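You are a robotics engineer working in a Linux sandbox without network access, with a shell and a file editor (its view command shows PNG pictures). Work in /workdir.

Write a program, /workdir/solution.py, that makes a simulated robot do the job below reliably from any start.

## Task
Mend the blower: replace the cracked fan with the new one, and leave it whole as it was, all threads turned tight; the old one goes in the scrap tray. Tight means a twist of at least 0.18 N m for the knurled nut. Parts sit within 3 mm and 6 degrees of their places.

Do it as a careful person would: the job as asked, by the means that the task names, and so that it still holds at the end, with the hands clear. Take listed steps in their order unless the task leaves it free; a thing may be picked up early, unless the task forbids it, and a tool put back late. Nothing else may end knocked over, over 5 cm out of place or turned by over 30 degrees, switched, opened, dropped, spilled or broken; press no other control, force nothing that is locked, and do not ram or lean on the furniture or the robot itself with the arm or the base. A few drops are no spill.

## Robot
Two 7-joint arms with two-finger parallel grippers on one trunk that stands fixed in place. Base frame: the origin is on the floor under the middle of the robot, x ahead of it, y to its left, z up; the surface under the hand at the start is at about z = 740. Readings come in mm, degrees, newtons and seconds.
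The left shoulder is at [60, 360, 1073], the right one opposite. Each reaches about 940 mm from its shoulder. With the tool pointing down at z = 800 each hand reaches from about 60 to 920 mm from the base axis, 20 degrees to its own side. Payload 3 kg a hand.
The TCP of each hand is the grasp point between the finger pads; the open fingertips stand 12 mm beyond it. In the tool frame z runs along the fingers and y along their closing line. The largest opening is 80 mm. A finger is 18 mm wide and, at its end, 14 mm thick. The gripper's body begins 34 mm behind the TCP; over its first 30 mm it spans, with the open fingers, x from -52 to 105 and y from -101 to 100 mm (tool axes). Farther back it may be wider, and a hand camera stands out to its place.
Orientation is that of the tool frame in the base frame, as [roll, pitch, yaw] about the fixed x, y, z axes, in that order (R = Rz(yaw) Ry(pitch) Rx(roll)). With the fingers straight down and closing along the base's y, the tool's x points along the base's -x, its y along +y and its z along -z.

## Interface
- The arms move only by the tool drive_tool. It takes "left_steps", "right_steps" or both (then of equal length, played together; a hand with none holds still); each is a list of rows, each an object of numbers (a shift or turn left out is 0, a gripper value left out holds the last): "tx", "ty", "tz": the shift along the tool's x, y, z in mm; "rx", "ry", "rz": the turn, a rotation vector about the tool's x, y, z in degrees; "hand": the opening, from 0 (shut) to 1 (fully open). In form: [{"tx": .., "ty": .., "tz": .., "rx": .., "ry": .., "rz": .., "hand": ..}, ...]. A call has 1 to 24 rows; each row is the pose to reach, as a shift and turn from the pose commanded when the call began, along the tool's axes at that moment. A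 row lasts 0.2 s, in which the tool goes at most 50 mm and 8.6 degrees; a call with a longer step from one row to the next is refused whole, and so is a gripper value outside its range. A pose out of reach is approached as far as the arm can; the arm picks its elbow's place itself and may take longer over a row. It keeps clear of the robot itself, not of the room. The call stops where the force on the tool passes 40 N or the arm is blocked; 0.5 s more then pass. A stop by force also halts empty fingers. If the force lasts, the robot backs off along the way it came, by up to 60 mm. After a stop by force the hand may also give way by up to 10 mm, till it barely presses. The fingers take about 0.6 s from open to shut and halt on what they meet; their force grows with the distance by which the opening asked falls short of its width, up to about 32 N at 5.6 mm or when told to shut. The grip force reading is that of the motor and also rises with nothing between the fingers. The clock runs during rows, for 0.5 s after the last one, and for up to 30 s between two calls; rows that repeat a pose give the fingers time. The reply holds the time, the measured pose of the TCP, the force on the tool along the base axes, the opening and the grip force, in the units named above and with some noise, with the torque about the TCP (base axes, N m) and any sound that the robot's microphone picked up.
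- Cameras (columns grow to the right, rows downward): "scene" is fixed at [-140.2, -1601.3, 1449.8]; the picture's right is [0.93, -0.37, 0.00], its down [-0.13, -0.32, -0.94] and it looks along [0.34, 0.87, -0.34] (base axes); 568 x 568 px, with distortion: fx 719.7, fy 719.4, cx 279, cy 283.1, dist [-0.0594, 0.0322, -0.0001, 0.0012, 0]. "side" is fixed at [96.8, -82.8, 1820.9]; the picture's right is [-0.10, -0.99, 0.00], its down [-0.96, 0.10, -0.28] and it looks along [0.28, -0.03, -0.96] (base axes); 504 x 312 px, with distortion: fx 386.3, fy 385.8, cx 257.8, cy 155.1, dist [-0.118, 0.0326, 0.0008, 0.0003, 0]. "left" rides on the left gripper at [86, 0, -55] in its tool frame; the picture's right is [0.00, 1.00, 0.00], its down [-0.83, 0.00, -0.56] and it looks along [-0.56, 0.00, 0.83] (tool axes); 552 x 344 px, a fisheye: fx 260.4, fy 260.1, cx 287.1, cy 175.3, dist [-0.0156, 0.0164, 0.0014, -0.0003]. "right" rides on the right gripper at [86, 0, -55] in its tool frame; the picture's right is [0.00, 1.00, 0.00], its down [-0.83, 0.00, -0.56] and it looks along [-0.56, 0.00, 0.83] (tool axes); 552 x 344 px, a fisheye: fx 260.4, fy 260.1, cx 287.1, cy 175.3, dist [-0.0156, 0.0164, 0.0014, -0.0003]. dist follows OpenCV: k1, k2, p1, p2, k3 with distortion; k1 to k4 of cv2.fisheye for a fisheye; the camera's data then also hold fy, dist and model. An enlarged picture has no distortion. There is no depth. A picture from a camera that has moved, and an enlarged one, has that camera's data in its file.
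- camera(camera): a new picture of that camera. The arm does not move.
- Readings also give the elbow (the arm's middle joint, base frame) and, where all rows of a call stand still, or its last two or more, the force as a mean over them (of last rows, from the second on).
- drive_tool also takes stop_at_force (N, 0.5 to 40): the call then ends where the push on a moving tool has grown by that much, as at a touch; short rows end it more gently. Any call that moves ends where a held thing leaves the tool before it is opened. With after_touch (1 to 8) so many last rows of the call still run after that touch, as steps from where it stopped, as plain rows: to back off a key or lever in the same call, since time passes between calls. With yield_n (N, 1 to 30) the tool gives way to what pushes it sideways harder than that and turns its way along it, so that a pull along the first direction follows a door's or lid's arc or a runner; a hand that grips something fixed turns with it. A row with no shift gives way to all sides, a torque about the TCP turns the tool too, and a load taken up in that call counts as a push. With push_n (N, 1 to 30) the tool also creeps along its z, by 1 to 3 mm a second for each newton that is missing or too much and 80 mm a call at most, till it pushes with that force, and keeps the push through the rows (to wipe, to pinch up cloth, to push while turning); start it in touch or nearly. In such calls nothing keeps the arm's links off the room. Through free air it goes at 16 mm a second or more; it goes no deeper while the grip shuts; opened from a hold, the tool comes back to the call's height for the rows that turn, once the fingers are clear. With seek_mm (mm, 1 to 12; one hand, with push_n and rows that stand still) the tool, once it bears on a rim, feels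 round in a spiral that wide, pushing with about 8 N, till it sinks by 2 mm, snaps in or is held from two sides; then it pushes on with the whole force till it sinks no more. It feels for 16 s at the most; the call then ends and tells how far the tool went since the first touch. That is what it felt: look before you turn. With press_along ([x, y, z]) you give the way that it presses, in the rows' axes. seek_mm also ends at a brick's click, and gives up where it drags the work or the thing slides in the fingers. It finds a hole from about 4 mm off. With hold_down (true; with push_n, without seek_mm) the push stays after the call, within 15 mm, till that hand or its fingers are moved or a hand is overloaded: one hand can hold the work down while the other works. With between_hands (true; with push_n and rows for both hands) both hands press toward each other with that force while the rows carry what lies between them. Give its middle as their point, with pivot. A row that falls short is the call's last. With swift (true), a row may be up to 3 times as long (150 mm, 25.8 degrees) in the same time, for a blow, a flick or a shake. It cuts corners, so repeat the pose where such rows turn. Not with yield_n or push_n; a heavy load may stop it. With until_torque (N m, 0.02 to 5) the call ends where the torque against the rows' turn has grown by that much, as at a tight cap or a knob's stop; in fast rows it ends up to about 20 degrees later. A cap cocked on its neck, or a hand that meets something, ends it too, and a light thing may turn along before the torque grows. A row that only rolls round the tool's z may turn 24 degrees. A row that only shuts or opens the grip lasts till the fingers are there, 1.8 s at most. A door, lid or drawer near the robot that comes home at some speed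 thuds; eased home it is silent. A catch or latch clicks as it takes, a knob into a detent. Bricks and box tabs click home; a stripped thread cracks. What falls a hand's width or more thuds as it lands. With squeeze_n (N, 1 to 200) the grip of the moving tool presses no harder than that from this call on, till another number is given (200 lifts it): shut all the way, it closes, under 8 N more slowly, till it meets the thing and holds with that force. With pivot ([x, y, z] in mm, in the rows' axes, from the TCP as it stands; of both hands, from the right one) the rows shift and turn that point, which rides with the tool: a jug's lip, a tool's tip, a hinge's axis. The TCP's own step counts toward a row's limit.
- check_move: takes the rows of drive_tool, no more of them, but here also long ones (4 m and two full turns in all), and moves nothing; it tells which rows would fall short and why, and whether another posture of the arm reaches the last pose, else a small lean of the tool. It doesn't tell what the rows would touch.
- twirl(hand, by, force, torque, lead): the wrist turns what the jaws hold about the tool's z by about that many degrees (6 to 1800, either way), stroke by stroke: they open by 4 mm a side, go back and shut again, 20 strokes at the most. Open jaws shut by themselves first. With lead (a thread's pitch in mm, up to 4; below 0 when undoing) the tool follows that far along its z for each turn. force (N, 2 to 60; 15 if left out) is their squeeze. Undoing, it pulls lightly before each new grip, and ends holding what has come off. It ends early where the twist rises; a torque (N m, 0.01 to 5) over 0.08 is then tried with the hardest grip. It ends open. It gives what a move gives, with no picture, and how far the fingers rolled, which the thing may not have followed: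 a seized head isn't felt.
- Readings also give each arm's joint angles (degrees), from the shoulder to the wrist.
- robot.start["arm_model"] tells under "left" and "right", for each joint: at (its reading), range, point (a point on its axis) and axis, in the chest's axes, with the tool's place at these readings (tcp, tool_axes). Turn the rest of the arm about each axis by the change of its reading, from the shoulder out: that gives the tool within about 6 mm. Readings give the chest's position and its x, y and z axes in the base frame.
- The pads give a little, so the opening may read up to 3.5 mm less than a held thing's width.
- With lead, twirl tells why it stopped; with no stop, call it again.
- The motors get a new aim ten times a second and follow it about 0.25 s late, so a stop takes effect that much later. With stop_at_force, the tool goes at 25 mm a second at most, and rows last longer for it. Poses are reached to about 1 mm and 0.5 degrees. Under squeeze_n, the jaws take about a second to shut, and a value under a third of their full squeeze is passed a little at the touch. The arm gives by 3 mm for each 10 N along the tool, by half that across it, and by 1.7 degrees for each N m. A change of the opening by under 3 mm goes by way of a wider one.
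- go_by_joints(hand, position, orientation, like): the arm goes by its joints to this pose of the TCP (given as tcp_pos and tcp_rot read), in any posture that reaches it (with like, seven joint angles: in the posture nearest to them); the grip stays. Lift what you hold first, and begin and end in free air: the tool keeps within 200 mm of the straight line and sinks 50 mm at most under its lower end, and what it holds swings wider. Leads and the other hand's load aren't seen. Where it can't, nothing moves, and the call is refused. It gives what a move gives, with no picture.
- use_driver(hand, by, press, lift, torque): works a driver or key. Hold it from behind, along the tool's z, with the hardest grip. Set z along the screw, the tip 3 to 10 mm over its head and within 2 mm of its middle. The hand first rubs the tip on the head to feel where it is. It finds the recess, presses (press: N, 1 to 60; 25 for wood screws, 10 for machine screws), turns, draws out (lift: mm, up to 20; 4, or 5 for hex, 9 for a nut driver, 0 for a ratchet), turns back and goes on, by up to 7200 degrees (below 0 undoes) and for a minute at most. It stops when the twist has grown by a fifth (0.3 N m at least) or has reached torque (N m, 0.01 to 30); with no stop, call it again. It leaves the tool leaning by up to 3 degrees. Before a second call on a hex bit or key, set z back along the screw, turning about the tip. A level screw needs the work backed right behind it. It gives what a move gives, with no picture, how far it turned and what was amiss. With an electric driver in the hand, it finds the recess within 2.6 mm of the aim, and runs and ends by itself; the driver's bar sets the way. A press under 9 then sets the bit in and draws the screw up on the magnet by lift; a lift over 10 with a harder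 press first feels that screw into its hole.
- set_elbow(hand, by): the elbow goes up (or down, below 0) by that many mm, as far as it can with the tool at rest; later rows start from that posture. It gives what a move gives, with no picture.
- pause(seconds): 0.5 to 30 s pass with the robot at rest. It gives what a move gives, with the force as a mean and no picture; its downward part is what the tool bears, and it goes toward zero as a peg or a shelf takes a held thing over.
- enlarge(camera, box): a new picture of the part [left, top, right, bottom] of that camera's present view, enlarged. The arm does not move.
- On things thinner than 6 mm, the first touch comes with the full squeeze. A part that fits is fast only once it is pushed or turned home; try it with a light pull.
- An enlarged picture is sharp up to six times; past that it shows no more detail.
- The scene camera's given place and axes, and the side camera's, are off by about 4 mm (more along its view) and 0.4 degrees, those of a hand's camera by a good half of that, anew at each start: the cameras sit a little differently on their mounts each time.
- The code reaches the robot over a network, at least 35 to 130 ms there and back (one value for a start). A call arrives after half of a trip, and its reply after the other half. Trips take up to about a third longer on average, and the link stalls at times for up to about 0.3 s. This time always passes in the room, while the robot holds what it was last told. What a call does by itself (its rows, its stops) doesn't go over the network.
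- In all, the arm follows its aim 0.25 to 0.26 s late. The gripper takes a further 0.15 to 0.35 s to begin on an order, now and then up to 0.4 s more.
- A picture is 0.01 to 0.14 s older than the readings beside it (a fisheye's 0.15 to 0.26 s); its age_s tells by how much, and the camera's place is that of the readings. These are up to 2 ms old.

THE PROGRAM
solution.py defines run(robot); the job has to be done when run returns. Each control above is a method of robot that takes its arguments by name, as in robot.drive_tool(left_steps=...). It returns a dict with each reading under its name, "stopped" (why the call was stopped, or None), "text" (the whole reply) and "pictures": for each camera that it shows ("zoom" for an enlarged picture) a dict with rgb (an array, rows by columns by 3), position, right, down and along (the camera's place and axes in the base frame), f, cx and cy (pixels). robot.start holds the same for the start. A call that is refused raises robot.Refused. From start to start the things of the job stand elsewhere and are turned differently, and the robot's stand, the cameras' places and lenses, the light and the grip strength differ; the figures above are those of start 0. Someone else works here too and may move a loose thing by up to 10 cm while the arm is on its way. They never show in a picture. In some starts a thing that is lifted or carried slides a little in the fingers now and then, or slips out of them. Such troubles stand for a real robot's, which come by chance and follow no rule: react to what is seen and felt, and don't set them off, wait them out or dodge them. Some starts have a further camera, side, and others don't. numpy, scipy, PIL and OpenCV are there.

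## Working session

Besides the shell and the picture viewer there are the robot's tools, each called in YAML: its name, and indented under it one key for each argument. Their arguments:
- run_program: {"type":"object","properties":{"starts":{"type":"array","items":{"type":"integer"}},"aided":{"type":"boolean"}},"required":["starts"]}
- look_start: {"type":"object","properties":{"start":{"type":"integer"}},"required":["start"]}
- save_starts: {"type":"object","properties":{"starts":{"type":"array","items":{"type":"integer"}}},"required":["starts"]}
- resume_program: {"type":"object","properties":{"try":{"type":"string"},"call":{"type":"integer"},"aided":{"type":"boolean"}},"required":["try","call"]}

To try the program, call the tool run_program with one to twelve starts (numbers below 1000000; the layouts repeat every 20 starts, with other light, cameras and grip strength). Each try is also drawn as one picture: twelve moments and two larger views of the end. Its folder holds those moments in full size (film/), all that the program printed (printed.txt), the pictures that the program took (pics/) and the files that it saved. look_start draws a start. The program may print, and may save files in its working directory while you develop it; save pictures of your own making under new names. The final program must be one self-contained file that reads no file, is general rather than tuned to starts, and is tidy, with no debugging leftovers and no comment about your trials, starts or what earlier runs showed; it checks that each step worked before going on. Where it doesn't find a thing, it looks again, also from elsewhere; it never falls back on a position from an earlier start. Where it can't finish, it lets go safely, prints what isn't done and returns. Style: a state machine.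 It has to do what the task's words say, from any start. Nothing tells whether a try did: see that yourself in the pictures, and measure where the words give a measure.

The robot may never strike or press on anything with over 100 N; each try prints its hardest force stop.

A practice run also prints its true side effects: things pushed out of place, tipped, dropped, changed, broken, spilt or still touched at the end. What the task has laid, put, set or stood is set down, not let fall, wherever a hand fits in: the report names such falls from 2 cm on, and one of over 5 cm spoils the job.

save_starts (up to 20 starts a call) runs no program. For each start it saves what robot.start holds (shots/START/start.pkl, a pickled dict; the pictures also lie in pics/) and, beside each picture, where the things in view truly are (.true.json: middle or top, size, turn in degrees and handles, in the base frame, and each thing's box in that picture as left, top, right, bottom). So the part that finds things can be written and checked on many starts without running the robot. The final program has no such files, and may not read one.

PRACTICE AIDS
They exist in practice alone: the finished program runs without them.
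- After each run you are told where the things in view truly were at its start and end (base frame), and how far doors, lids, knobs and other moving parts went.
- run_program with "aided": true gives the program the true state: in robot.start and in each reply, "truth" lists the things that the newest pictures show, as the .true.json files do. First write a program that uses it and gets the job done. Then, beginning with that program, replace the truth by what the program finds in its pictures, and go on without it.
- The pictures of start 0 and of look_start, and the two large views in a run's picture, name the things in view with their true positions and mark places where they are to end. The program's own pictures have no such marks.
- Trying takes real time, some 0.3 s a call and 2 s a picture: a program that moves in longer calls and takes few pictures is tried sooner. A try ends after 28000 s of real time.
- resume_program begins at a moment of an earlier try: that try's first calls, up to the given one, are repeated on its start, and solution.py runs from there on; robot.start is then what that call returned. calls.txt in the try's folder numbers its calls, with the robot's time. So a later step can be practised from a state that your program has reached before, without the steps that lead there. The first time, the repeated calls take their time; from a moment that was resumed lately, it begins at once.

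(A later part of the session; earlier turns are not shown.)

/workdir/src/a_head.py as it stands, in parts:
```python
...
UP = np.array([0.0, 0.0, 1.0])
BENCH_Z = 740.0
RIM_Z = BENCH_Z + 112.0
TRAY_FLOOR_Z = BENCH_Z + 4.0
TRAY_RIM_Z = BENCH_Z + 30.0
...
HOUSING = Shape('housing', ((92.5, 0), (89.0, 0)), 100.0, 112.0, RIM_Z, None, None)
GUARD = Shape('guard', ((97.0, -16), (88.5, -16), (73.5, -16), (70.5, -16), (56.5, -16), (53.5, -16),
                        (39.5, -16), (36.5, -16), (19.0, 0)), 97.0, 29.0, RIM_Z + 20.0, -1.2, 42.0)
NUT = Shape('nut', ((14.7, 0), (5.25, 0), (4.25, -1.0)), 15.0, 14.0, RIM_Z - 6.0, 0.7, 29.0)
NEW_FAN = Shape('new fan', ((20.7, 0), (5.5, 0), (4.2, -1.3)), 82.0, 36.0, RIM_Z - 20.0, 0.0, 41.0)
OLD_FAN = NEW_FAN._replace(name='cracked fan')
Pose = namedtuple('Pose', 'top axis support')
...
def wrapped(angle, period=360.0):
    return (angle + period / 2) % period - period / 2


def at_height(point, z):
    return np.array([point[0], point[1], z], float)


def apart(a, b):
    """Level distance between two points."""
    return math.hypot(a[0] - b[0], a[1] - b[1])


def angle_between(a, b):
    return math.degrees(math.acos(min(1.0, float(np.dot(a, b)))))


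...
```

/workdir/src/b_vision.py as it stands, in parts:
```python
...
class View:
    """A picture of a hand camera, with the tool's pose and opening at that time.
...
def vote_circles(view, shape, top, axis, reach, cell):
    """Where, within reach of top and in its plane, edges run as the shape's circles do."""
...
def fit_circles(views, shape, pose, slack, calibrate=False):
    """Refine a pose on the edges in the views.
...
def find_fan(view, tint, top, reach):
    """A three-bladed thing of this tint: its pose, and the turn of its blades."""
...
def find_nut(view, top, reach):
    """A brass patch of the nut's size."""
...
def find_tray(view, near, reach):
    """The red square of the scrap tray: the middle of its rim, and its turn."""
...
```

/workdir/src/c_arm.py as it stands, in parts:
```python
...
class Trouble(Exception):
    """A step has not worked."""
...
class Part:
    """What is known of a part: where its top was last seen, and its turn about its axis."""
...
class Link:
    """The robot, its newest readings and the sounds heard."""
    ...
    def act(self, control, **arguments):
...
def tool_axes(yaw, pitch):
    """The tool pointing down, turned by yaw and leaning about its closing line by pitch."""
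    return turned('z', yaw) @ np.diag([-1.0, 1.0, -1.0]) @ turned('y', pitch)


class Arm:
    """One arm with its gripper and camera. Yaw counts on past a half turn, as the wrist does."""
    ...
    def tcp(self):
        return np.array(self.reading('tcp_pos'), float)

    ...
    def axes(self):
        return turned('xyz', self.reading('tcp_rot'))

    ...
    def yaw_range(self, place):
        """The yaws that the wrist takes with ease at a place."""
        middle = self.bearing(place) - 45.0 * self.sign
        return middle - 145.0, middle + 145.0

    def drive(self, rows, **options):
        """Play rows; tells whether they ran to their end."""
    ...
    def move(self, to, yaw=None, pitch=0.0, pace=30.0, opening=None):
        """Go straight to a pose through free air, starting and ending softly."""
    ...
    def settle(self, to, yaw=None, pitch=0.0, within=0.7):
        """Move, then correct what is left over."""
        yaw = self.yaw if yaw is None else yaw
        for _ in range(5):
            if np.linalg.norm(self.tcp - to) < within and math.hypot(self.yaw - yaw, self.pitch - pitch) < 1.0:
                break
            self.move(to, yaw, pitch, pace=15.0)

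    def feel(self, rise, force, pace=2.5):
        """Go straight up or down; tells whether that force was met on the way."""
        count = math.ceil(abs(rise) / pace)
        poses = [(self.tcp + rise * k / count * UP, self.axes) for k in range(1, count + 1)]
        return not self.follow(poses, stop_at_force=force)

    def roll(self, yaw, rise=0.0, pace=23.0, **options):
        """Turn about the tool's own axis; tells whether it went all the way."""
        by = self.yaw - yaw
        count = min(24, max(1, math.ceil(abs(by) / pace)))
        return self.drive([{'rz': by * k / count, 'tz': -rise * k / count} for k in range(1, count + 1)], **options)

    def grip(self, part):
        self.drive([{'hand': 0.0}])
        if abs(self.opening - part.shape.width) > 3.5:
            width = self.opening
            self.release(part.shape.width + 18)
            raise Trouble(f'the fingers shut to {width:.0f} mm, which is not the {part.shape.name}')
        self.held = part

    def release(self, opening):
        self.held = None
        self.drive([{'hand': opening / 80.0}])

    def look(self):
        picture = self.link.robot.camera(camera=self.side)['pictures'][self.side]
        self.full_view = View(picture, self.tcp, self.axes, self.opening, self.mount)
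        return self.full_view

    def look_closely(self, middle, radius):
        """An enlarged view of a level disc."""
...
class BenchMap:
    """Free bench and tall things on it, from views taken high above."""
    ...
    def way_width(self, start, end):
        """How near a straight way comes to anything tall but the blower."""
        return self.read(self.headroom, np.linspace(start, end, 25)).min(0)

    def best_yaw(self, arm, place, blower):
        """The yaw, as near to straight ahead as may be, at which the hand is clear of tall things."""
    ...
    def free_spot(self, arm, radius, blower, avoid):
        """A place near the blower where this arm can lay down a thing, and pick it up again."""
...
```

View /workdir/pics/m2.png

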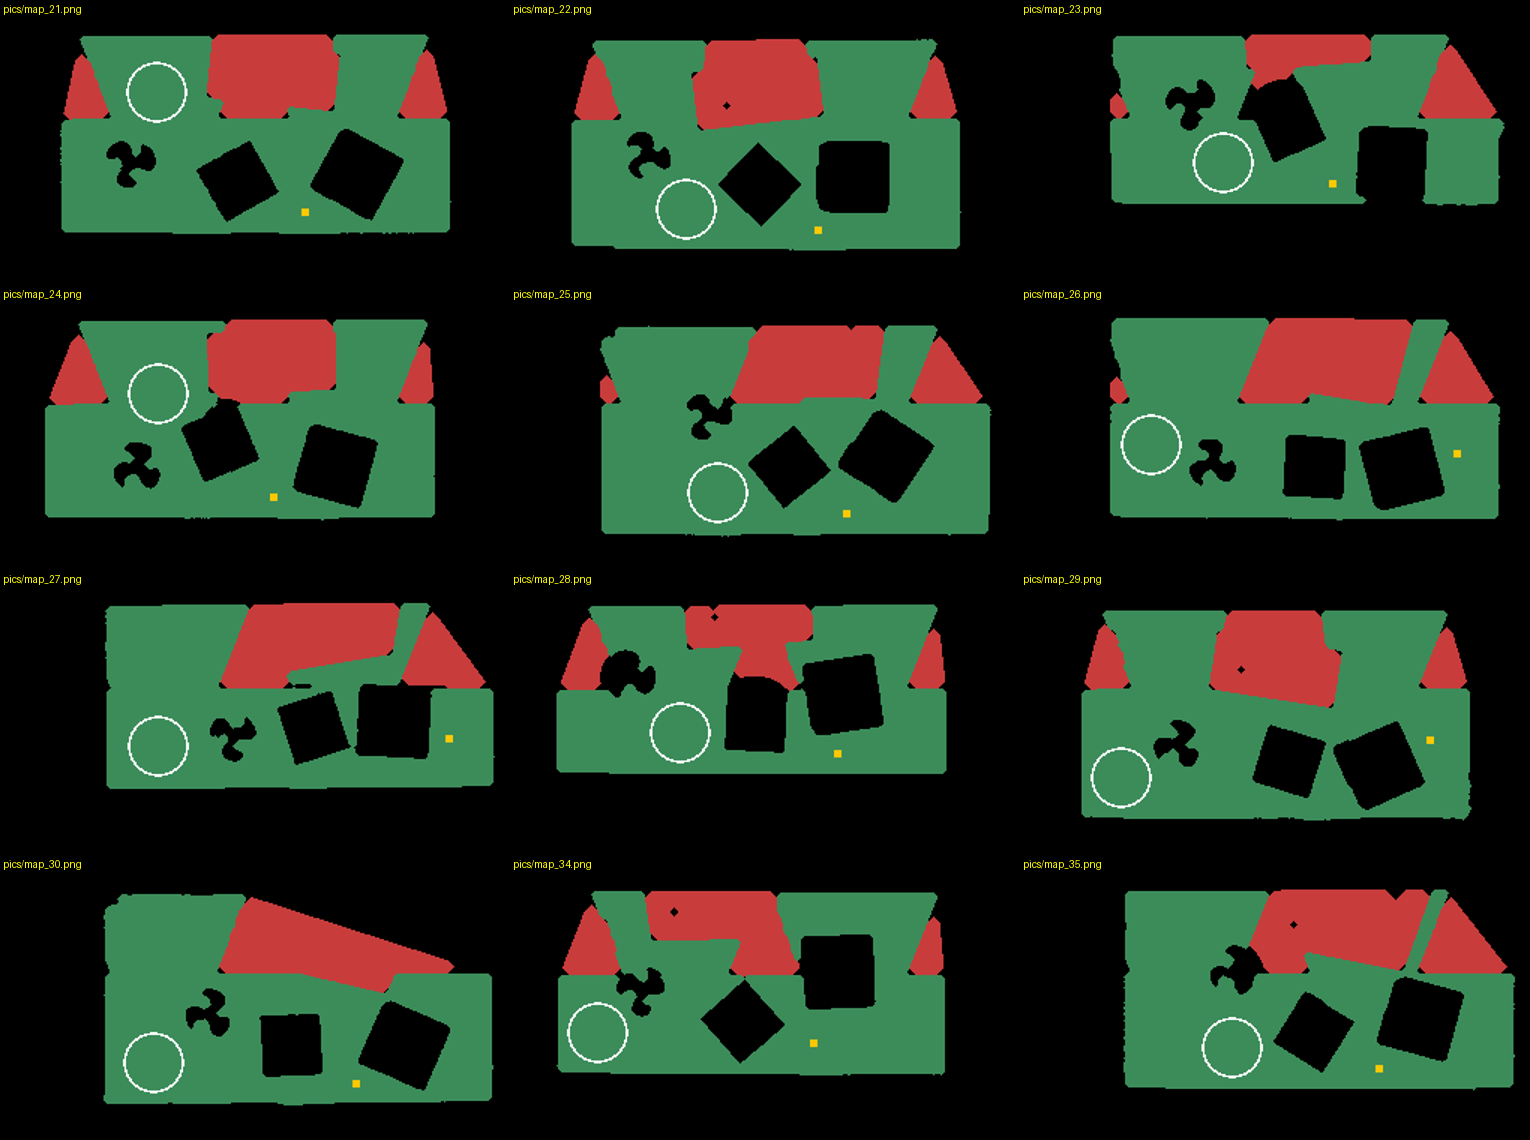

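```bash
cd /workdir; cat > src/d_job.py <<'E'

# ---------------------------------------------------------------- the job

THREAD_PITCH = 1.25
SHAFT_TIP_Z = RIM_Z - 9.0
TIGHTENING_TORQUE = 0.27
OVER_BLOWER_Z = RIM_Z + 60.0
OVER_ALL_Z = BENCH_Z + 325.0


def measure(view, shape, near, reach, rises=(0.0,), axes=(UP,), slack=(3.0, 0.5, 0.0)):
    """The pose of a part that is about at near, at one of these rises and with one of these axes."""
    cell = 0.8 if shape.circles[0][0] > 50 else 0.4
    votes = [vote_circles(view, shape, near + rise * axis, axis, reach, cell) for rise in rises for axis in axes]
    return fit_circles([view], shape, max(votes, key=lambda vote: vote.support), slack)


def find(view, shape, near, reach):
    """Roughly where a part stands within reach of near, or None."""
    if shape is NUT:
        pose, least = find_nut(view, near, reach), 0.5
    elif shape in (NEW_FAN, OLD_FAN):
        pose, least = find_fan(view, 'white' if shape is NEW_FAN else 'tan', near, reach)[0], 0.55
    else:
        pose, least = vote_circles(view, shape, near, UP, reach, 2.0), 0.3
    return pose if pose.support >= least else None


class Job:
    """The state machine. Each state is a method that returns the next state."""

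    # state: (what it achieves, where to start again after trouble)
    STATES = {
        'survey': ('find the blower, the new fan and the tray', 'survey'),
        'pull_guard': ('take the guard off', 'pull_guard'),
        'park_guard': ('lay the guard aside', 'pull_guard'),
        'undo_nut': ('undo the nut', 'undo_nut'),
        'park_nut': ('lay the nut aside', 'pull_old_fan'),
        'pull_old_fan': ('take the cracked fan out', 'pull_old_fan'),
        'scrap_old_fan': ('lay the cracked fan in the scrap tray', 'pull_old_fan'),
        'pick_new_fan': ('pick up the new fan', 'pick_new_fan'),
        'fit_new_fan': ('set the new fan on the shaft', 'pick_new_fan'),
        'pick_nut': ('pick up the nut', 'pick_nut'),
        'start_nut': ('start the nut on its thread', 'pick_nut'),
        'run_nut_down': ('run the nut down', 'run_nut_down'),
        'tighten_nut': ('tighten the nut', 'run_nut_down'),
        'pick_guard': ('pick up the guard', 'pick_guard'),
        'fit_guard': ('press the guard on', 'pick_guard'),
    }
    MOST_TROUBLES = 4

    def __init__(self, robot):
        self.link = Link(robot)
        self.left, self.right = Arm(self.link, 'left'), Arm(self.link, 'right')
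        self.housing, self.guard, self.nut = Part(HOUSING), Part(GUARD), Part(NUT)
        self.old_fan, self.new_fan = Part(OLD_FAN), Part(NEW_FAN)
        self.tray = self.bench = None
        self.blade_turn = 0.0

    def run(self):
        state, troubles = 'survey', Counter()
        while state != 'done':
            aim, again = self.STATES[state]
            try:
                state = getattr(self, state)()
            except Trouble as trouble:
                print(f'Could not {aim}: {trouble}.')
                troubles[again] += 1
                self.let_go()
                if troubles[again] > self.MOST_TROUBLES:
                    names = list(self.STATES)
                    print('Not done:', '; '.join(self.STATES[name][0] for name in names[names.index(state):]))
                    return
                state = again
        print('The blower is mended.')

    # ------------------------------------------------------------ getting about

    def travel(self, arm, to, yaw, pitch=0.0, opening=None):
        """Bring an empty hand to a pose, over whatever stands in between."""
        narrow = self.bench is None or self.bench.way_width(arm.tcp, to) < 150
        near = apart(arm.tcp, to) < 60
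        height = min(arm.tcp[2], to[2]) if near else OVER_ALL_Z if narrow else OVER_BLOWER_Z
        if arm.tcp[2] < height - 5:
            arm.move(at_height(arm.tcp, height))
        first_yaw = float(np.clip(yaw, *arm.yaw_range(arm.tcp)))
        if abs(first_yaw - arm.yaw) > 40 and abs(arm.pitch) < 2:
            arm.roll(first_yaw)
        if to[2] < height - 5:
            arm.move(at_height(to, height), yaw, pitch)
        arm.move(to, yaw, pitch, opening=opening)

    def stand_aside(self, arm):
        """Take a hand out of the other's way."""
        rest = np.array([430.0, 500.0 * arm.sign, OVER_ALL_Z])
        if np.linalg.norm(arm.tcp - rest) > 30:
            self.travel(arm, rest, 0.0, opening=80.0)

    def hover(self, arm, top, yaw, over=55.0, opening=80.0):
        """Put the hand where its camera sees all of a part."""
        self.stand_aside(self.right if arm is self.left else self.left)
        self.travel(arm, top + over * UP + 25.0 * tool_axes(yaw, 0)[:, 0], yaw, opening=opening)

    def seat(self, shape):
        """Where the top of a part belongs on the blower."""
        return at_height(self.housing.top, shape.seat)

    # ------------------------------------------------------------ looking

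    def search(self, arm, part):
        """Look for a part from higher up, and from several sides."""
        for ahead, aside, z in ((-30, 0, OVER_ALL_Z), (-120, 120, OVER_ALL_Z + 80), (-60, -120, OVER_ALL_Z + 80)):
            place = (np.clip(part.top[0] + ahead, 330, 620), part.top[1] + aside * arm.sign, z)
            self.travel(arm, np.array(place, float), 0.0, 12.0, opening=80.0)
            pose = find(arm.look(), part.shape, part.top, 300.0)
            if pose:
                return pose.top
        raise Trouble(f'the {part.shape.name} is nowhere to be seen')

    def sight(self, arm, part):
        """Hover over a part and measure where it is."""
        shape = part.shape
        for _ in range(4):
            on_blower = part.top[2] > RIM_Z - 40
            yaw = 0.0 if on_blower else self.bench.best_yaw(arm, part.top, self.housing.top)
            self.hover(arm, part.top, yaw)
            rough = find(arm.look(), shape, part.top, 130.0)
            expected, part.top = part.top, rough.top if rough else self.search(arm, part)
            if not rough or apart(expected, part.top) > 15:
                continue
            if not arm.calibrated:
                self.calibrate(arm, part)
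            pose = measure(arm.look_closely(part.top + shape.circles[0][1] * UP, shape.circles[0][0] + 12), shape, part.top, 10.0)
            if pose.support > 0.25:
                part.top = at_height(pose.top, part.top[2])
                return pose
        raise Trouble(f'the {shape.name} cannot be made out')

    def calibrate(self, arm, part):
        """Find how the camera sits on its mount, from views of a large round part from two sides."""
        shape, yaw = part.shape, arm.yaw
        views, poses = [], []
        for turn, over in ((-180.0 * arm.sign, 55.0), (-90.0 * arm.sign, 120.0), (0.0, 55.0)):
            self.hover(arm, part.top, yaw + turn, over)
            views.append(arm.look_closely(part.top + shape.circles[0][1] * UP, shape.circles[0][0] + 12))
            poses.append(measure(views[-1], shape, part.top, 15.0, range(-8, 9, 2), slack=(3.0, 3.0, 0.0)))
        top = at_height((poses[0].top + poses[2].top) / 2, part.top[2])
        arm.mount += [*(views[2].tool.T @ (top - poses[2].top)), 0, 0, 0]
        pose = fit_circles(views, shape, Pose(top, UP, 0), (2.0, 0.0, 0.0), calibrate=True)
        if pose.support < 0.25:
            arm.mount[:] = 0
            raise Trouble(f'the views of the {shape.name} do not agree')
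        part.top, arm.calibrated = pose.top, True

    def held_pose(self, arm):
        """How the held part sits in the fingers."""
        shape = arm.held.shape
        near = arm.tcp + shape.grip * arm.axes[:, 2]
        view = arm.look_closely(near + shape.circles[0][1] * UP, shape.circles[0][0] + 12)
        return measure(view, shape, near, 8.0, range(-8, 5, 2), slack=(3.0, 3.0, 5.0))

    # ------------------------------------------------------------ handling

    def take(self, arm, part):
        """Come down on a part that has just been sighted, and grip it."""
        place, yaw = part.top + part.shape.grip * UP, arm.yaw
        arm.move(place + 18 * UP, yaw, opening=part.shape.width + 18)
        if arm.feel(place[2] - arm.tcp[2], 6.0, pace=4.0) and arm.tcp[2] > place[2] + 2:
            raise Trouble(f'the fingers met something over the {part.shape.name}')
        arm.settle(place, yaw)
        arm.grip(part)
        part.turn -= arm.yaw

    def leave(self, arm):
        """Let go of the held part and rise from it."""
        part = arm.held
        part.turn += arm.yaw
        arm.release(part.shape.width + 18)
        arm.move(arm.tcp + 30 * UP, pace=15.0)

    def carry(self, arm, to, yaw):
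        """Take the held part to a place, just clear of the blower."""
        height = RIM_Z + 14 + arm.held.shape.height
        if arm.tcp[2] < height - 3:
            arm.move(at_height(arm.tcp, height), pace=20.0)
        first_yaw = float(np.clip(yaw, *arm.yaw_range(arm.tcp)))
        if abs(first_yaw - arm.yaw) > 40:
            arm.roll(first_yaw, pace=15.0)
        arm.move(at_height(to, max(height, to[2])), yaw, pace=25.0)
        if to[2] < height:
            arm.move(to, yaw, pace=20.0)

    def set_down(self, arm, floor):
        """Lower the held part until the floor under it takes it."""
        part = arm.held
        resting = floor + part.shape.height + part.shape.grip
        if arm.tcp[2] > resting + 25:
            arm.move(at_height(arm.tcp, resting + 20), pace=20.0)
        if not arm.feel(resting - 8 - arm.tcp[2], 3.0):
            raise Trouble(f'nothing took the weight of the {part.shape.name}')
        part.top = at_height(arm.tcp, floor + part.shape.height)
        self.leave(arm)

    def park(self, arm):
        """Lay the held part on a free piece of bench."""
        shape = arm.held.shape
        others = [(part.top, part.shape.radius + 60) for part in (self.new_fan, self.guard, self.nut)
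                  if part is not arm.held and part.top is not None and part.top[2] < RIM_Z - 40]
        spot = self.bench.free_spot(arm, max(shape.radius, 30.0), self.housing.top, others)
        self.carry(arm, spot + (shape.height + 25) * UP, self.bench.best_yaw(arm, spot, self.housing.top))
        self.set_down(arm, BENCH_Z)

    def regrip_nut(self, yaw, z):
        """Take a new hold of the nut on the shaft."""
        arm = self.right
        arm.release(NUT.width + 12)
        arm.roll(yaw)
        arm.settle(at_height(self.housing.top, z), yaw, within=0.9)
        arm.grip(self.nut)

    def nut_is_caught(self):
        """A light pull tells whether the thread has hold of the nut."""
        arm = self.right
        before = arm.tcp[2]
        caught = arm.feel(5.0, 4.0, pace=1.0) and arm.tcp[2] < before + 2.5
        if caught:
            arm.move(at_height(arm.tcp, before))
        return caught

    def let_go(self):
        """After trouble: put down what is held, and raise the hands."""
        for arm in (self.left, self.right):
            if arm.held:
                self.leave(arm)

    # ------------------------------------------------------------ states

    def survey(self):
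        views = []
        for x, y in ((475.0, 280.0), (400.0, 400.0), (560.0, 220.0)):
            for arm in (self.left, self.right):
                self.travel(arm, np.array([x, y * arm.sign, BENCH_Z + 490]), 0.0, 12.0, opening=80.0)
            views += [self.left.look(), self.right.look()]
            middle = np.array([550.0, 0.0, 0.0])
            guard, fan = ([find(view, shape, at_height(middle, z), 600.0) for view in views]
                          for shape, z in ((GUARD, GUARD.seat), (NEW_FAN, BENCH_Z + NEW_FAN.height)))
            tray = [pose for pose, _ in (find_tray(view, middle, 700.0) for view in views) if pose.support > 0.6]
            if any(guard) and any(fan) and tray:
                self.guard.top, self.new_fan.top, self.tray = (
                    max(filter(None, poses), key=lambda pose: pose.support).top for poses in (guard, fan, tray))
                self.housing.top = at_height(self.guard.top, RIM_Z)
                self.bench = BenchMap(views, self.housing.top, [(self.new_fan.top, 100.0)])
                return 'pull_guard'
        raise Trouble('not all of them are in view')

    def pull_guard(self):
        arm = self.left
        self.sight(arm, self.guard)
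        self.housing.top = at_height(self.guard.top, RIM_Z)
        self.take(arm, self.guard)
        arm.feel(20.0, 25.0, pace=2.5)
        return 'park_guard'

    def park_guard(self):
        self.park(self.left)
        return 'undo_nut'

    def undo_nut(self):
        arm = self.right
        self.sight(arm, self.housing)
        self.blade_turn = find_fan(arm.full_view, 'tan', self.seat(OLD_FAN), 10.0)[1]
        self.nut.top = self.seat(NUT)
        low, high = arm.yaw_range(self.housing.top)
        self.travel(arm, self.nut.top + 30 * UP, low)
        self.take(arm, self.nut)
        z = self.nut.top[2] + NUT.grip
        for stroke in range(16):
            rise = (high - low) / 360 * THREAD_PITCH
            arm.roll(high, rise)
            z += rise
            if stroke >= 4 and not self.nut_is_caught():
                return 'park_nut'
            self.regrip_nut(low, z)
        raise Trouble('the nut does not come off')

    def park_nut(self):
        self.park(self.right)
        return 'pull_old_fan'

    def pull_old_fan(self):
        arm = self.right
        if self.old_fan.top is None:
            self.old_fan.top = self.seat(OLD_FAN)
        self.sight(arm, self.old_fan)
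        self.housing.top = at_height(self.old_fan.top, RIM_Z)
        self.take(arm, self.old_fan)
        if arm.feel(52.0, 10.0, pace=5.0):
            raise Trouble('the cracked fan sticks')
        return 'scrap_old_fan'

    def scrap_old_fan(self):
        arm = self.right
        self.carry(arm, at_height(self.tray, RIM_Z + 50), self.bench.best_yaw(arm, self.tray, self.housing.top))
        pose, _ = find_tray(arm.look(), self.tray, 130.0)
        if pose.support < 0.2:
            raise Trouble('the tray is not in view')
        self.tray = pose.top
        arm.move(at_height(self.tray, TRAY_RIM_Z + 50), pace=20.0)
        self.set_down(arm, TRAY_FLOOR_Z)
        self.sight(arm, self.old_fan)
        return 'pick_new_fan'

    def pick_new_fan(self):
        arm = self.left
        self.sight(arm, self.new_fan)
        self.new_fan.turn = find_fan(arm.full_view, 'white', self.new_fan.top, 10.0)[1]
        self.take(arm, self.new_fan)
        return 'fit_new_fan'

    def line_up(self, arm, yaw, over):
        """Bring the held part over the shaft, its foot at the height over; returns the TCP's height over that foot."""
        shape = arm.held.shape
        self.carry(arm, at_height(self.housing.top, RIM_Z + 40 + shape.height) + 25.0 * tool_axes(yaw, 0)[:, 0], yaw)
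        rim = measure(arm.look(), HOUSING, self.housing.top, 12.0)
        if rim.support < 0.15:
            raise Trouble('the housing is not where it was')
        self.housing.top = at_height(rim.top, RIM_Z)
        pose = self.held_pose(arm)
        if pose.support < 0.2 or angle_between(pose.axis, UP) > 3:
            raise Trouble(f'the {shape.name} has shifted in the fingers')
        foot = pose.top - shape.height * pose.axis - arm.tcp
        arm.move(at_height(self.housing.top, over + 8) - foot, yaw, pace=15.0)
        arm.settle(at_height(self.housing.top, over) - foot, yaw, within=0.6)
        return -foot[2]

    def fit_new_fan(self):
        arm = self.left
        yaw = wrapped(self.blade_turn - self.new_fan.turn + 30, 120.0) - 30
        drop = self.line_up(arm, yaw, SHAFT_TIP_Z + 5)
        home = NEW_FAN.seat - NEW_FAN.height + drop
        arm.feel(home - 5 - arm.tcp[2], 5.0)
        if arm.tcp[2] > home + 2:
            arm.drive([{}, {}], push_n=10.0, seek_mm=4.0)
        if arm.tcp[2] > home + 2.5:
            raise Trouble('the fan does not slide down the shaft')
        self.new_fan.top = self.seat(NEW_FAN)
        self.leave(arm)
        self.sight(arm, self.new_fan)
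        self.housing.top = at_height(self.new_fan.top, RIM_Z)
        return 'pick_nut'

    def pick_nut(self):
        self.sight(self.right, self.nut)
        self.take(self.right, self.nut)
        return 'start_nut'

    def start_nut(self):
        arm = self.right
        low, high = arm.yaw_range(self.housing.top)
        drop = self.line_up(arm, high, SHAFT_TIP_Z + 4)
        arm.feel(-12.0, 4.0, pace=2.0)
        for _ in range(3):
            arm.roll(low, push_n=4.0, until_torque=0.15)
            if self.nut_is_caught():
                self.nut.top = at_height(self.housing.top, arm.tcp[2] - drop + NUT.height)
                return 'run_nut_down'
            arm.roll(high)
            arm.feel(-10.0, 4.0, pace=2.0)
        raise Trouble('the thread does not catch')

    def run_nut_down(self):
        arm = self.right
        low, high = arm.yaw_range(self.housing.top)
        for _ in range(14):
            self.regrip_nut(high, self.nut.top[2] + NUT.grip)
            free = arm.roll(low, (low - high) / 360 * THREAD_PITCH, until_torque=0.12)
            self.nut.top[2] = max(self.nut.top[2] - (high - arm.yaw) / 360 * THREAD_PITCH, NUT.seat)
            if not free and self.nut.top[2] < NUT.seat + 1.5:
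                return 'tighten_nut'
        raise Trouble('the nut does not come to its seat')

    def tighten_nut(self):
        arm = self.right
        self.regrip_nut(arm.yaw_range(self.housing.top)[1] - 100, NUT.seat + NUT.grip)
        reply = self.link.act('twirl', hand=arm.side, by=180.0, torque=TIGHTENING_TORQUE, lead=THREAD_PITCH, force=30.0)
        self.leave(arm)
        if 'rose to the torque' not in reply['text']:
            raise Trouble('the twist did not rise')
        self.nut.top = self.seat(NUT)
        self.sight(arm, self.nut)
        self.housing.top = at_height(self.nut.top, RIM_Z)
        return 'pick_guard'

    def pick_guard(self):
        self.sight(self.left, self.guard)
        self.take(self.left, self.guard)
        return 'fit_guard'

    def fit_guard(self):
        arm = self.left
        yaw = float(np.clip(-self.guard.turn, *arm.yaw_range(self.housing.top)))
        drop = self.line_up(arm, yaw, RIM_Z + 4)
        arm.feel(-18.0, 10.0, pace=2.0)
        self.guard.top = self.seat(GUARD)
        self.leave(arm)
        self.sight(arm, self.guard)
        self.stand_aside(arm)
        return 'done'


def run(robot):
    Job(robot).run()
E
cat > dev/hooks.py <<'E'


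# ===== development hooks =====
import pickle as _pk, sys as _sys, io as _io, os as _os
np.set_printoptions(precision=1, suppress=True, linewidth=250)
_log = open('log.txt', 'w')
def LOG(*a): print(*a, file=_log, flush=True)
_print = print
def print(*a, **k):
    _print(*a, **k)
    if 'file' not in k: _print('>>>', *a, file=_log, flush=True)
_S = {'n': 0, 'truth': {}, 'state': '', 'job': None}
_NAMES = {'housing': 'fan housing', 'guard': 'fan guard', 'nut': 'knurled nut', 'new fan': 'fan', 'cracked fan': 'cracked fan'}
def _top(t):
    xy = t['handles'][0] if 'handles' in t else t['centre']
    return np.array([xy[0], xy[1], t['foot_top_z'][1]])
class _Spy:
    def __init__(s, robot): s.r = robot; s.start = robot.start; s.Refused = robot.Refused
    def __getattr__(s, name):
        def call(**kw):
            o = getattr(s.r, name)(**kw)
            for t in o.get('truth') or []: _S['truth'][t['name']] = t
            if name not in ('camera', 'enlarge'):
                side = kw.get('hand') or ('left' if 'left_steps' in kw else 'right' if 'right_steps' in kw else _S.get('side', 'left')); _S['side'] = side
                rows = kw.get(side + '_steps', [])
                ls = o['text'].split('\n'); k = [i for i, l in enumerate(ls) if l.startswith('chest axes')]
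                LOG('   %.1f %s %s n%d %s' % (o['clock'], side[0], name[:5], len(rows), {a: b for a, b in kw.items() if 'steps' not in a and a != 'hand'} or ''), o[side+'_tcp_pos'], o[side+'_tcp_rot'], 'F', o[side+'_contact_force'], 'T', o[side+'_ft_torque'][2], 'w', o[side+'_gripper_width'], o[side+'_gripper_force'], ' | '.join(ls[k[0]+1:])[:200] if k else '')
            return o
        return call
_vinit = View.__init__
def _v(s, *a):
    _vinit(s, *a); _S['n'] += 1; s.n = _S['n']
    p = dict(s.picture); p['rgb'] = cv2.imencode('.png', p['rgb'][..., ::-1])[1]
    _pk.dump(dict(picture=p, tcp=s.tcp, tool=s.tool, opening=s.opening, mount=s.mount.copy(), truth=dict(_S['truth']), state=_S['state'], caller=_sys._getframe(2).f_code.co_name), open('v%03d.pkl' % s.n, 'wb'))
View.__init__ = _v
def _err(shape, pose):
    t = _S['truth'].get(_NAMES[shape.name])
    return '' if t is None else 'err %s tilt %s yaw %s' % (pose.top - _top(t), t['tilt'], t['yaw'])
_measure, _find = measure, find
def measure(view, shape, *a, **k):
    p = _measure(view, shape, *a, **k)
    LOG('  MEASURE v%d' % view.n, shape.name, p.top, 'axis', p.axis[:2]*57.3, 'sup %.2f' % p.support, 'intool', (p.top-view.tcp)@view.tool, _err(shape, p))
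    with open('meas.pkl', 'ab') as f: _pk.dump((view.n, shape.name, tuple(p)), f)
    return p
def find(view, shape, *a, **k):
    p = _find(view, shape, *a, **k)
    LOG('  FIND v%d' % view.n, shape.name, *((p.top, 'sup %.2f' % p.support, _err(shape, p)) if p else ('none',)))
    return p
def _wrap(name):
    f = getattr(Job, name)
    def g(s):
        _S['state'] = name
        LOG('STATE', name, s.link.readings['clock'], '| ' + '; '.join('%s %s %s %s' % (n, _top(t), t['yaw'], t['tilt']) for n, t in _S['truth'].items() if n in _NAMES.values()), '| mounts', np.round(s.left.mount, 2).tolist(), np.round(s.right.mount, 2).tolist())
        if name == STOP_AT: raise SystemExit
        return f(s)
    setattr(Job, name, g)
for _n in Job.STATES: _wrap(_n)
STOP_AT = None
def run(robot):
    try: Job(_Spy(robot)).run()
    except SystemExit: pass
E
cat > build.sh <<'E'
#!/bin/bash
# build.sh [extra files...]  -> solution.py
cd /workdir; cat src/a_head.py src/b_vision.py src/c_arm.py src/d_job.py "$@" > solution.py; python3 -m py_compile solution.py && wc -l solution.py
E
chmod +x build.sh; ./build.sh dev/hooks.py
```

```text
994 solution.py
```

run_program:
  starts: [41,42,43,46]
  aided: true

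```text
start 41: the program ran to its end; ended at 291 s after 187 calls; force stops 0; side effects: none; picture: runs/013_start41/film.png
truly, at the start (base frame, mm): fan housing middle [445.0, 58.0, 796.0], turned -61.0 degrees; fan middle [509.0, 408.0, 758.0], turned 29.0 degrees; knurled nut middle [445.0, 58.0, 839.0], turned -61.0 degrees; fan guard middle [445.0, 58.0, 858.0], turned -61.0 degrees; cracked fan middle [442.0, 54.0, 814.0], turned -61.0 degrees; scrap top [466.0, -334.0, 744.0], turned -119.0 degrees; leaflet middle [797.0, -60.0, 873.0], turned -96.0 degrees; scrap tray middle [466.0, -334.0, 755.0], turned -119.0 degrees
truly, at the end (base frame, mm): fan housing middle [442.0, 58.0, 796.0], turned -59.0 degrees; fan middle [406.0, 56.0, 831.0], turned -91.0 degrees; knurled nut middle [346.0, -171.0, 747.0], turned -143.0 degrees; fan guard middle [729.0, 345.0, 754.0], turned -60.0 degrees; cracked fan middle [464.0, -334.0, 762.0], turned -59.0 degrees; scrap top [466.0, -334.0, 744.0], turned -119.0 degrees; scrap tray middle [466.0, -334.0, 755.0], turned -119.0 degrees
Could not set the new fan on the shaft: the housing is not where it was.
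Could not pick up the new fan: the new fan is nowhere to be seen.
Could not pick up the new fan: the new fan is nowhere to be seen.
Could not pick up the new fan: the new fan is nowhere to be seen.
Could not pick up the new fan: the new fan is nowhere to be seen.
Not done: pick up the new fan; set the new fan on the shaft; pick up the nut; start the nut on its thread; run the nut down; tighten the nut; pick up the guard; press the guard on

start 42: the program ran to its end; ended at 247 s after 146 calls; force stops 2, the hardest at 54 N; side effects: none; picture: runs/013_start42/film.png
truly, at the start (base frame, mm): fan housing middle [433.0, 16.0, 796.0], turned -44.0 degrees; fan middle [531.0, 382.0, 758.0], turned 10.0 degrees; knurled nut middle [433.0, 16.0, 839.0], turned -44.0 degrees; fan guard middle [433.0, 16.0, 858.0], turned -44.0 degrees; cracked fan middle [432.0, 11.0, 814.0], turned -44.0 degrees; scrap top [456.0, -294.0, 744.0], turned -90.0 degrees; scrap tray middle [456.0, -294.0, 755.0], turned -90.0 degrees; leaflet middle [733.0, 23.0, 873.0], turned -83.0 degrees
truly, at the end (base frame, mm): fan housing middle [496.0, 4.0, 796.0], turned -54.0 degrees; fan middle [531.0, 382.0, 758.0], turned 10.0 degrees; knurled nut middle [279.0, -179.0, 747.0], turned -121.0 degrees; fan guard middle [355.0, 263.0, 754.0], turned -44.0 degrees; cracked fan middle [501.0, 5.0, 814.0], turned 75.0 degrees; scrap top [456.0, -294.0, 744.0], turned -90.0 degrees; leaflet middle [733.0, 23.0, 873.0], turned -83.0 degrees; scrap tray middle [456.0, -294.0, 755.0], turned -90.0 degrees
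Could not take the cracked fan out: the cracked fan has left the fingers.
Could not take the cracked fan out: the right hand was stopped: stopped in row 3 (right hand): the force on the tool passed its limit at 40 N (the readings are from after the stop); the commanded pose is now the measured one.
Could not take the cracked fan out: the right hand was stopped: stopped in row 1 (right hand): the force on the tool passed its limit at 54 N (the readings are from after the stop); the commanded pose is now the measured one.
Could not take the cracked fan out: the cracked fan cannot be made out.
Could not take the cracked fan out: the cracked fan cannot be made out.
Not done: take the cracked fan out; lay the cracked fan in the scrap tray; pick up the new fan; set the new fan on the shaft; pick up the nut; start the nut on its thread; run the nut down; tighten the nut; pick up the guard; press the guard on

start 43: the program ran to its end; ended at 285 s after 181 calls; force stops 0; side effects: none; picture: runs/013_start43/film.png
truly, at the start (base frame, mm): fan housing middle [635.0, -44.0, 796.0], turned -66.0 degrees; fan middle [691.0, 288.0, 758.0], turned 170.0 degrees; knurled nut middle [635.0, -44.0, 839.0], turned -66.0 degrees; fan guard middle [635.0, -44.0, 858.0], turned -66.0 degrees; cracked fan middle [632.0, -48.0, 814.0], turned -66.0 degrees; scrap top [503.0, -381.0, 744.0], turned -93.0 degrees; scrap tray middle [503.0, -381.0, 755.0], turned -93.0 degrees
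truly, at the end (base frame, mm): fan housing middle [636.0, -43.0, 796.0], turned -66.0 degrees; fan middle [634.0, -38.0, 814.0], turned 173.0 degrees; knurled nut middle [440.0, -200.0, 747.0], turned -144.0 degrees; fan guard middle [504.0, 170.0, 754.0], turned -66.0 degrees; cracked fan middle [495.0, -383.0, 762.0], turned -68.0 degrees; scrap top [503.0, -381.0, 744.0], turned -93.0 degrees; scrap tray middle [503.0, -381.0, 755.0], turned -93.0 degrees
Could not set the new fan on the shaft: the left hand fell short of its aim.
Could not pick up the new fan: the left hand fell short of its aim.
Could not pick up the new fan: the left hand fell short of its aim.
Could not pick up the new fan: the left hand fell short of its aim.
Could not pick up the new fan: the left hand fell short of its aim.
Not done: pick up the new fan; set the new fan on the shaft; pick up the nut; start the nut on its thread; run the nut down; tighten the nut; pick up the guard; press the guard on

start 46: the program ran to its end; ended at 288 s after 181 calls; force stops 1, the hardest at 40 N; side effects: none; picture: runs/013_start46/film.png
truly, at the start (base frame, mm): fan housing middle [441.0, -133.0, 796.0], turned -93.0 degrees; fan middle [453.0, 201.0, 758.0], turned -10.0 degrees; knurled nut middle [441.0, -133.0, 839.0], turned -93.0 degrees; fan guard middle [441.0, -133.0, 858.0], turned -93.0 degrees; cracked fan middle [436.0, -135.0, 814.0], turned -93.0 degrees; scrap top [437.0, -418.0, 744.0], turned -75.0 degrees; scrap tray middle [437.0, -418.0, 755.0], turned -75.0 degrees; leaflet middle [776.0, -195.0, 873.0], turned -100.0 degrees
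truly, at the end (base frame, mm): fan housing middle [440.0, -134.0, 796.0], turned -92.0 degrees; fan middle [409.0, -117.0, 831.0], turned -123.0 degrees; knurled nut middle [540.0, -595.0, 747.0], turned 62.0 degrees; fan guard middle [690.0, 210.0, 754.0], turned -93.0 degrees; cracked fan middle [433.0, -419.0, 762.0], turned -92.0 degrees; scrap top [437.0, -418.0, 744.0], turned -75.0 degrees; scrap tray middle [437.0, -418.0, 755.0], turned -75.0 degrees
Could not set the new fan on the shaft: the housing is not where it was.
Could not pick up the new fan: the new fan is nowhere to be seen.
Could not pick up the new fan: the new fan is nowhere to be seen.
Could not pick up the new fan: the new fan is nowhere to be seen.
Could not pick up the new fan: the new fan is nowhere to be seen.
Not done: pick up the new fan; set the new fan on the shaft; pick up the nut; start the nut on its thread; run the nut down; tighten the nut; pick up the guard; press the guard on
```

```bash
cd /workdir; grep -v "^   [0-9]" runs/013_start41/log.txt | cut -c1-210 | head -60
```

```text
STATE survey 0.0 |  | mounts [0.0, 0.0, 0.0, 0.0, 0.0, 0.0] [0.0, 0.0, 0.0, 0.0, 0.0, 0.0]
  FIND v1 guard [442.  58. 872.] sup 0.41 err [-3.  0.  0.] tilt 0 yaw -61.0
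  FIND v2 guard [446.  52. 872.] sup 0.41 err [ 1. -6.  0.] tilt 0 yaw -61.0
  FIND v1 new fan [505. 410. 776.] sup 1.01 err [ 0. -1.  0.] tilt 0 yaw 29.0
  FIND v2 new fan [510. 410. 776.] sup 0.80 err [ 5. -1.  0.] tilt 0 yaw 29.0
STATE pull_guard 5.8 | fan housing [445.  58. 852.] -61.0 0; fan [505. 411. 776.] 29.0 0; knurled nut [445.  58. 846.] -61.0 0; fan guard [445.  58. 872.] -61.0 0; cracked fan [445.  58. 832.] -61.0 0 | mounts 
  FIND v3 guard [446.  58. 872.] sup 0.48 err [1. 0. 0.] tilt 0 yaw -61.0
  MEASURE v4 guard [441.9  58.7 872.1] axis [0. 0.] sup 0.34 intool [-28.6   1.   54.1] err [-3.1  0.7  0.1] tilt 0 yaw -61.0
  MEASURE v5 guard [444.1  57.4 872.3] axis [0. 0.] sup 0.50 intool [-24.2  -0.7 118.5] err [-0.9 -0.6  0.3] tilt 0 yaw -61.0
  MEASURE v6 guard [445.4  59.4 872.3] axis [0. 0.] sup 0.33 intool [-25.3   3.6  54.5] err [0.4 1.4 0.3] tilt 0 yaw -61.0
  MEASURE v7 guard [443.8  58.8 872.3] axis [0. 0.] sup 0.33 intool [-23.7   3.   54.5] err [-1.2  0.8  0.3] tilt 0 yaw -61.0
STATE park_guard 43.4 | fan housing [444.  59. 852.] -61.0 0; fan [505. 411. 776.] 29.0 0; knurled nut [444.  59. 846.] -61.0 0; fan guard [444.  59. 894.] -61.0 0; cracked fan [444.  59. 832.] -61.0 0 | mounts
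STATE undo_nut 56.3 | fan housing [444.  59. 852.] -61.0 0; fan [505. 411. 776.] 29.0 0; knurled nut [444.  59. 846.] -61.0 0; fan guard [729. 345. 769.] -60.0 0; cracked fan [444.  59. 832.] -61.0 0 | mounts [
  FIND v8 housing [445.8  58.8 852. ] sup 0.53 err [ 1.8 -0.2  0. ] tilt 0 yaw -61.0
  MEASURE v9 housing [439.4  60.8 847.4] axis [0. 0.] sup 0.46 intool [-31.2  -2.4  58.8] err [-4.6  1.8 -4.6] tilt 0 yaw -61.0
  MEASURE v10 housing [444.9  64.5 846.8] axis [0. 0.] sup 0.45 intool [-31.9   3.2 125.2] err [ 0.9  5.5 -5.2] tilt 0 yaw -61.0
  MEASURE v11 housing [448.9  59.4 847.5] axis [0. 0.] sup 0.38 intool [-27.8   3.   58. ] err [ 4.9  0.4 -4.5] tilt 0 yaw -61.0
  MEASURE v12 housing [443.9  60.  852.1] axis [0. 0.] sup 0.43 intool [-22.8   3.6  53.4] err [-0.1  1.   0.1] tilt 0 yaw -61.0
STATE park_nut 173.8 | fan housing [442.  58. 852.] -59.0 0; fan [505. 411. 776.] 29.0 0; knurled nut [442.  58. 860.] 95.0 1; fan guard [729. 345. 769.] -60.0 0; cracked fan [443.  58. 832.] -59.0 0 | mounts [
STATE pull_old_fan 189.0 | fan housing [442.  58. 852.] -59.0 0; fan [505. 411. 776.] 29.0 0; knurled nut [ 346. -171.  754.] -143.0 0; fan guard [729. 345. 769.] -60.0 0; cracked fan [443.  58. 832.] -59.0 0 |
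  FIND v13 cracked fan [443.9  62.5 832. ] sup 0.86 err [0.9 4.5 0. ] tilt 0 yaw -59.0
  MEASURE v14 cracked fan [442.8  58.8 832.6] axis [0. 0.] sup 0.72 intool [-23.6  -2.1  57. ] err [-0.2  0.8  0.6] tilt 0 yaw -59.0
STATE scrap_old_fan 203.1 | fan housing [442.  58. 852.] -59.0 0; fan [505. 411. 776.] 29.0 0; knurled nut [ 346. -171.  754.] -143.0 0; fan guard [729. 345. 769.] -60.0 0; cracked fan [442.  59. 884.] -59.0 0 
  FIND v16 cracked fan [ 472.  -324.1  780. ] sup 0.84 err [5.  4.9 0. ] tilt 0 yaw -59.0
  MEASURE v17 cracked fan [ 466.6 -328.4  780.5] axis [0. 0.] sup 0.90 intool [-24.1   1.   54. ] err [-0.4  0.6  0.5] tilt 0 yaw -59.0
STATE pick_new_fan 217.2 | fan housing [442.  58. 852.] -59.0 0; fan [505. 411. 776.] 29.0 0; knurled nut [ 346. -171.  754.] -143.0 0; fan guard [729. 345. 769.] -60.0 0; cracked fan [ 467. -329.  780.] -59.0 
  FIND v18 new fan [507.5 407.5 776. ] sup 0.82 err [ 2.5 -3.5  0. ] tilt 0 yaw 29.0
  MEASURE v19 new fan [504.4 412.2 776.3] axis [0. 0.] sup 0.91 intool [-23.8   1.5  52.7] err [-0.6  1.2  0.3] tilt 0 yaw 29.0
STATE fit_new_fan 230.9 | fan housing [442.  58. 852.] -59.0 0; fan [505. 413. 776.] 29.0 0; knurled nut [ 346. -171.  754.] -143.0 0; fan guard [729. 345. 769.] -60.0 0; cracked fan [ 467. -329.  780.] -59.0 0
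  MEASURE v20 housing [441.8  59.  851.4] axis [0. 0.] sup 0.08 intool [-26.4   3.2  79.1] err [-0.2  1.  -0.6] tilt 0 yaw -59.0
>>> Could not set the new fan on the shaft: the housing is not where it was.
STATE pick_new_fan 241.5 | fan housing [442.  58. 852.] -59.0 0; fan [416.  56. 910.] -91.0 37; knurled nut [ 346. -171.  754.] -143.0 0; fan guard [729. 345. 769.] -60.0 0; cracked fan [ 467. -329.  780.] -59.
  FIND v21 new fan none
  FIND v22 new fan none
  FIND v23 new fan none
  FIND v24 new fan none
>>> Could not pick up the new fan: the new fan is nowhere to be seen.
STATE pick_new_fan 255.1 | fan housing [442.  58. 852.] -59.0 0; fan [416.  56. 910.] -91.0 37; knurled nut [ 346. -171.  754.] -143.0 0; fan guard [729. 345. 769.] -60.0 0; cracked fan [ 467. -329.  780.] -59.
  FIND v25 new fan none
  FIND v26 new fan none
  FIND v27 new fan none
  FIND v28 new fan none
>>> Could not pick up the new fan: the new fan is nowhere to be seen.
STATE pick_new_fan 267.0 | fan housing [442.  58. 852.] -59.0 0; fan [416.  56. 910.] -91.0 37; knurled nut [ 346. -171.  754.] -143.0 0; fan guard [729. 345. 769.] -60.0 0; cracked fan [ 467. -329.  780.] -59.
  FIND v29 new fan none
  FIND v30 new fan none
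  FIND v31 new fan none
  FIND v32 new fan none
>>> Could not pick up the new fan: the new fan is nowhere to be seen.
STATE pick_new_fan 279.1 | fan housing [442.  58. 852.] -59.0 0; fan [416.  56. 910.] -91.0 37; knurled nut [ 346. -171.  754.] -143.0 0; fan guard [729. 345. 769.] -60.0 0; cracked fan [ 467. -329.  780.] -59.
  FIND v33 new fan none
  FIND v34 new fan none
  FIND v35 new fan none
  FIND v36 new fan none
>>> Could not pick up the new fan: the new fan is nowhere to be seen.
>>> Not done: pick up the new fan; set the new fan on the shaft; pick up the nut; start the nut on its thread; run the nut down; tighten the nut; pick up the guard; press the guard on
```

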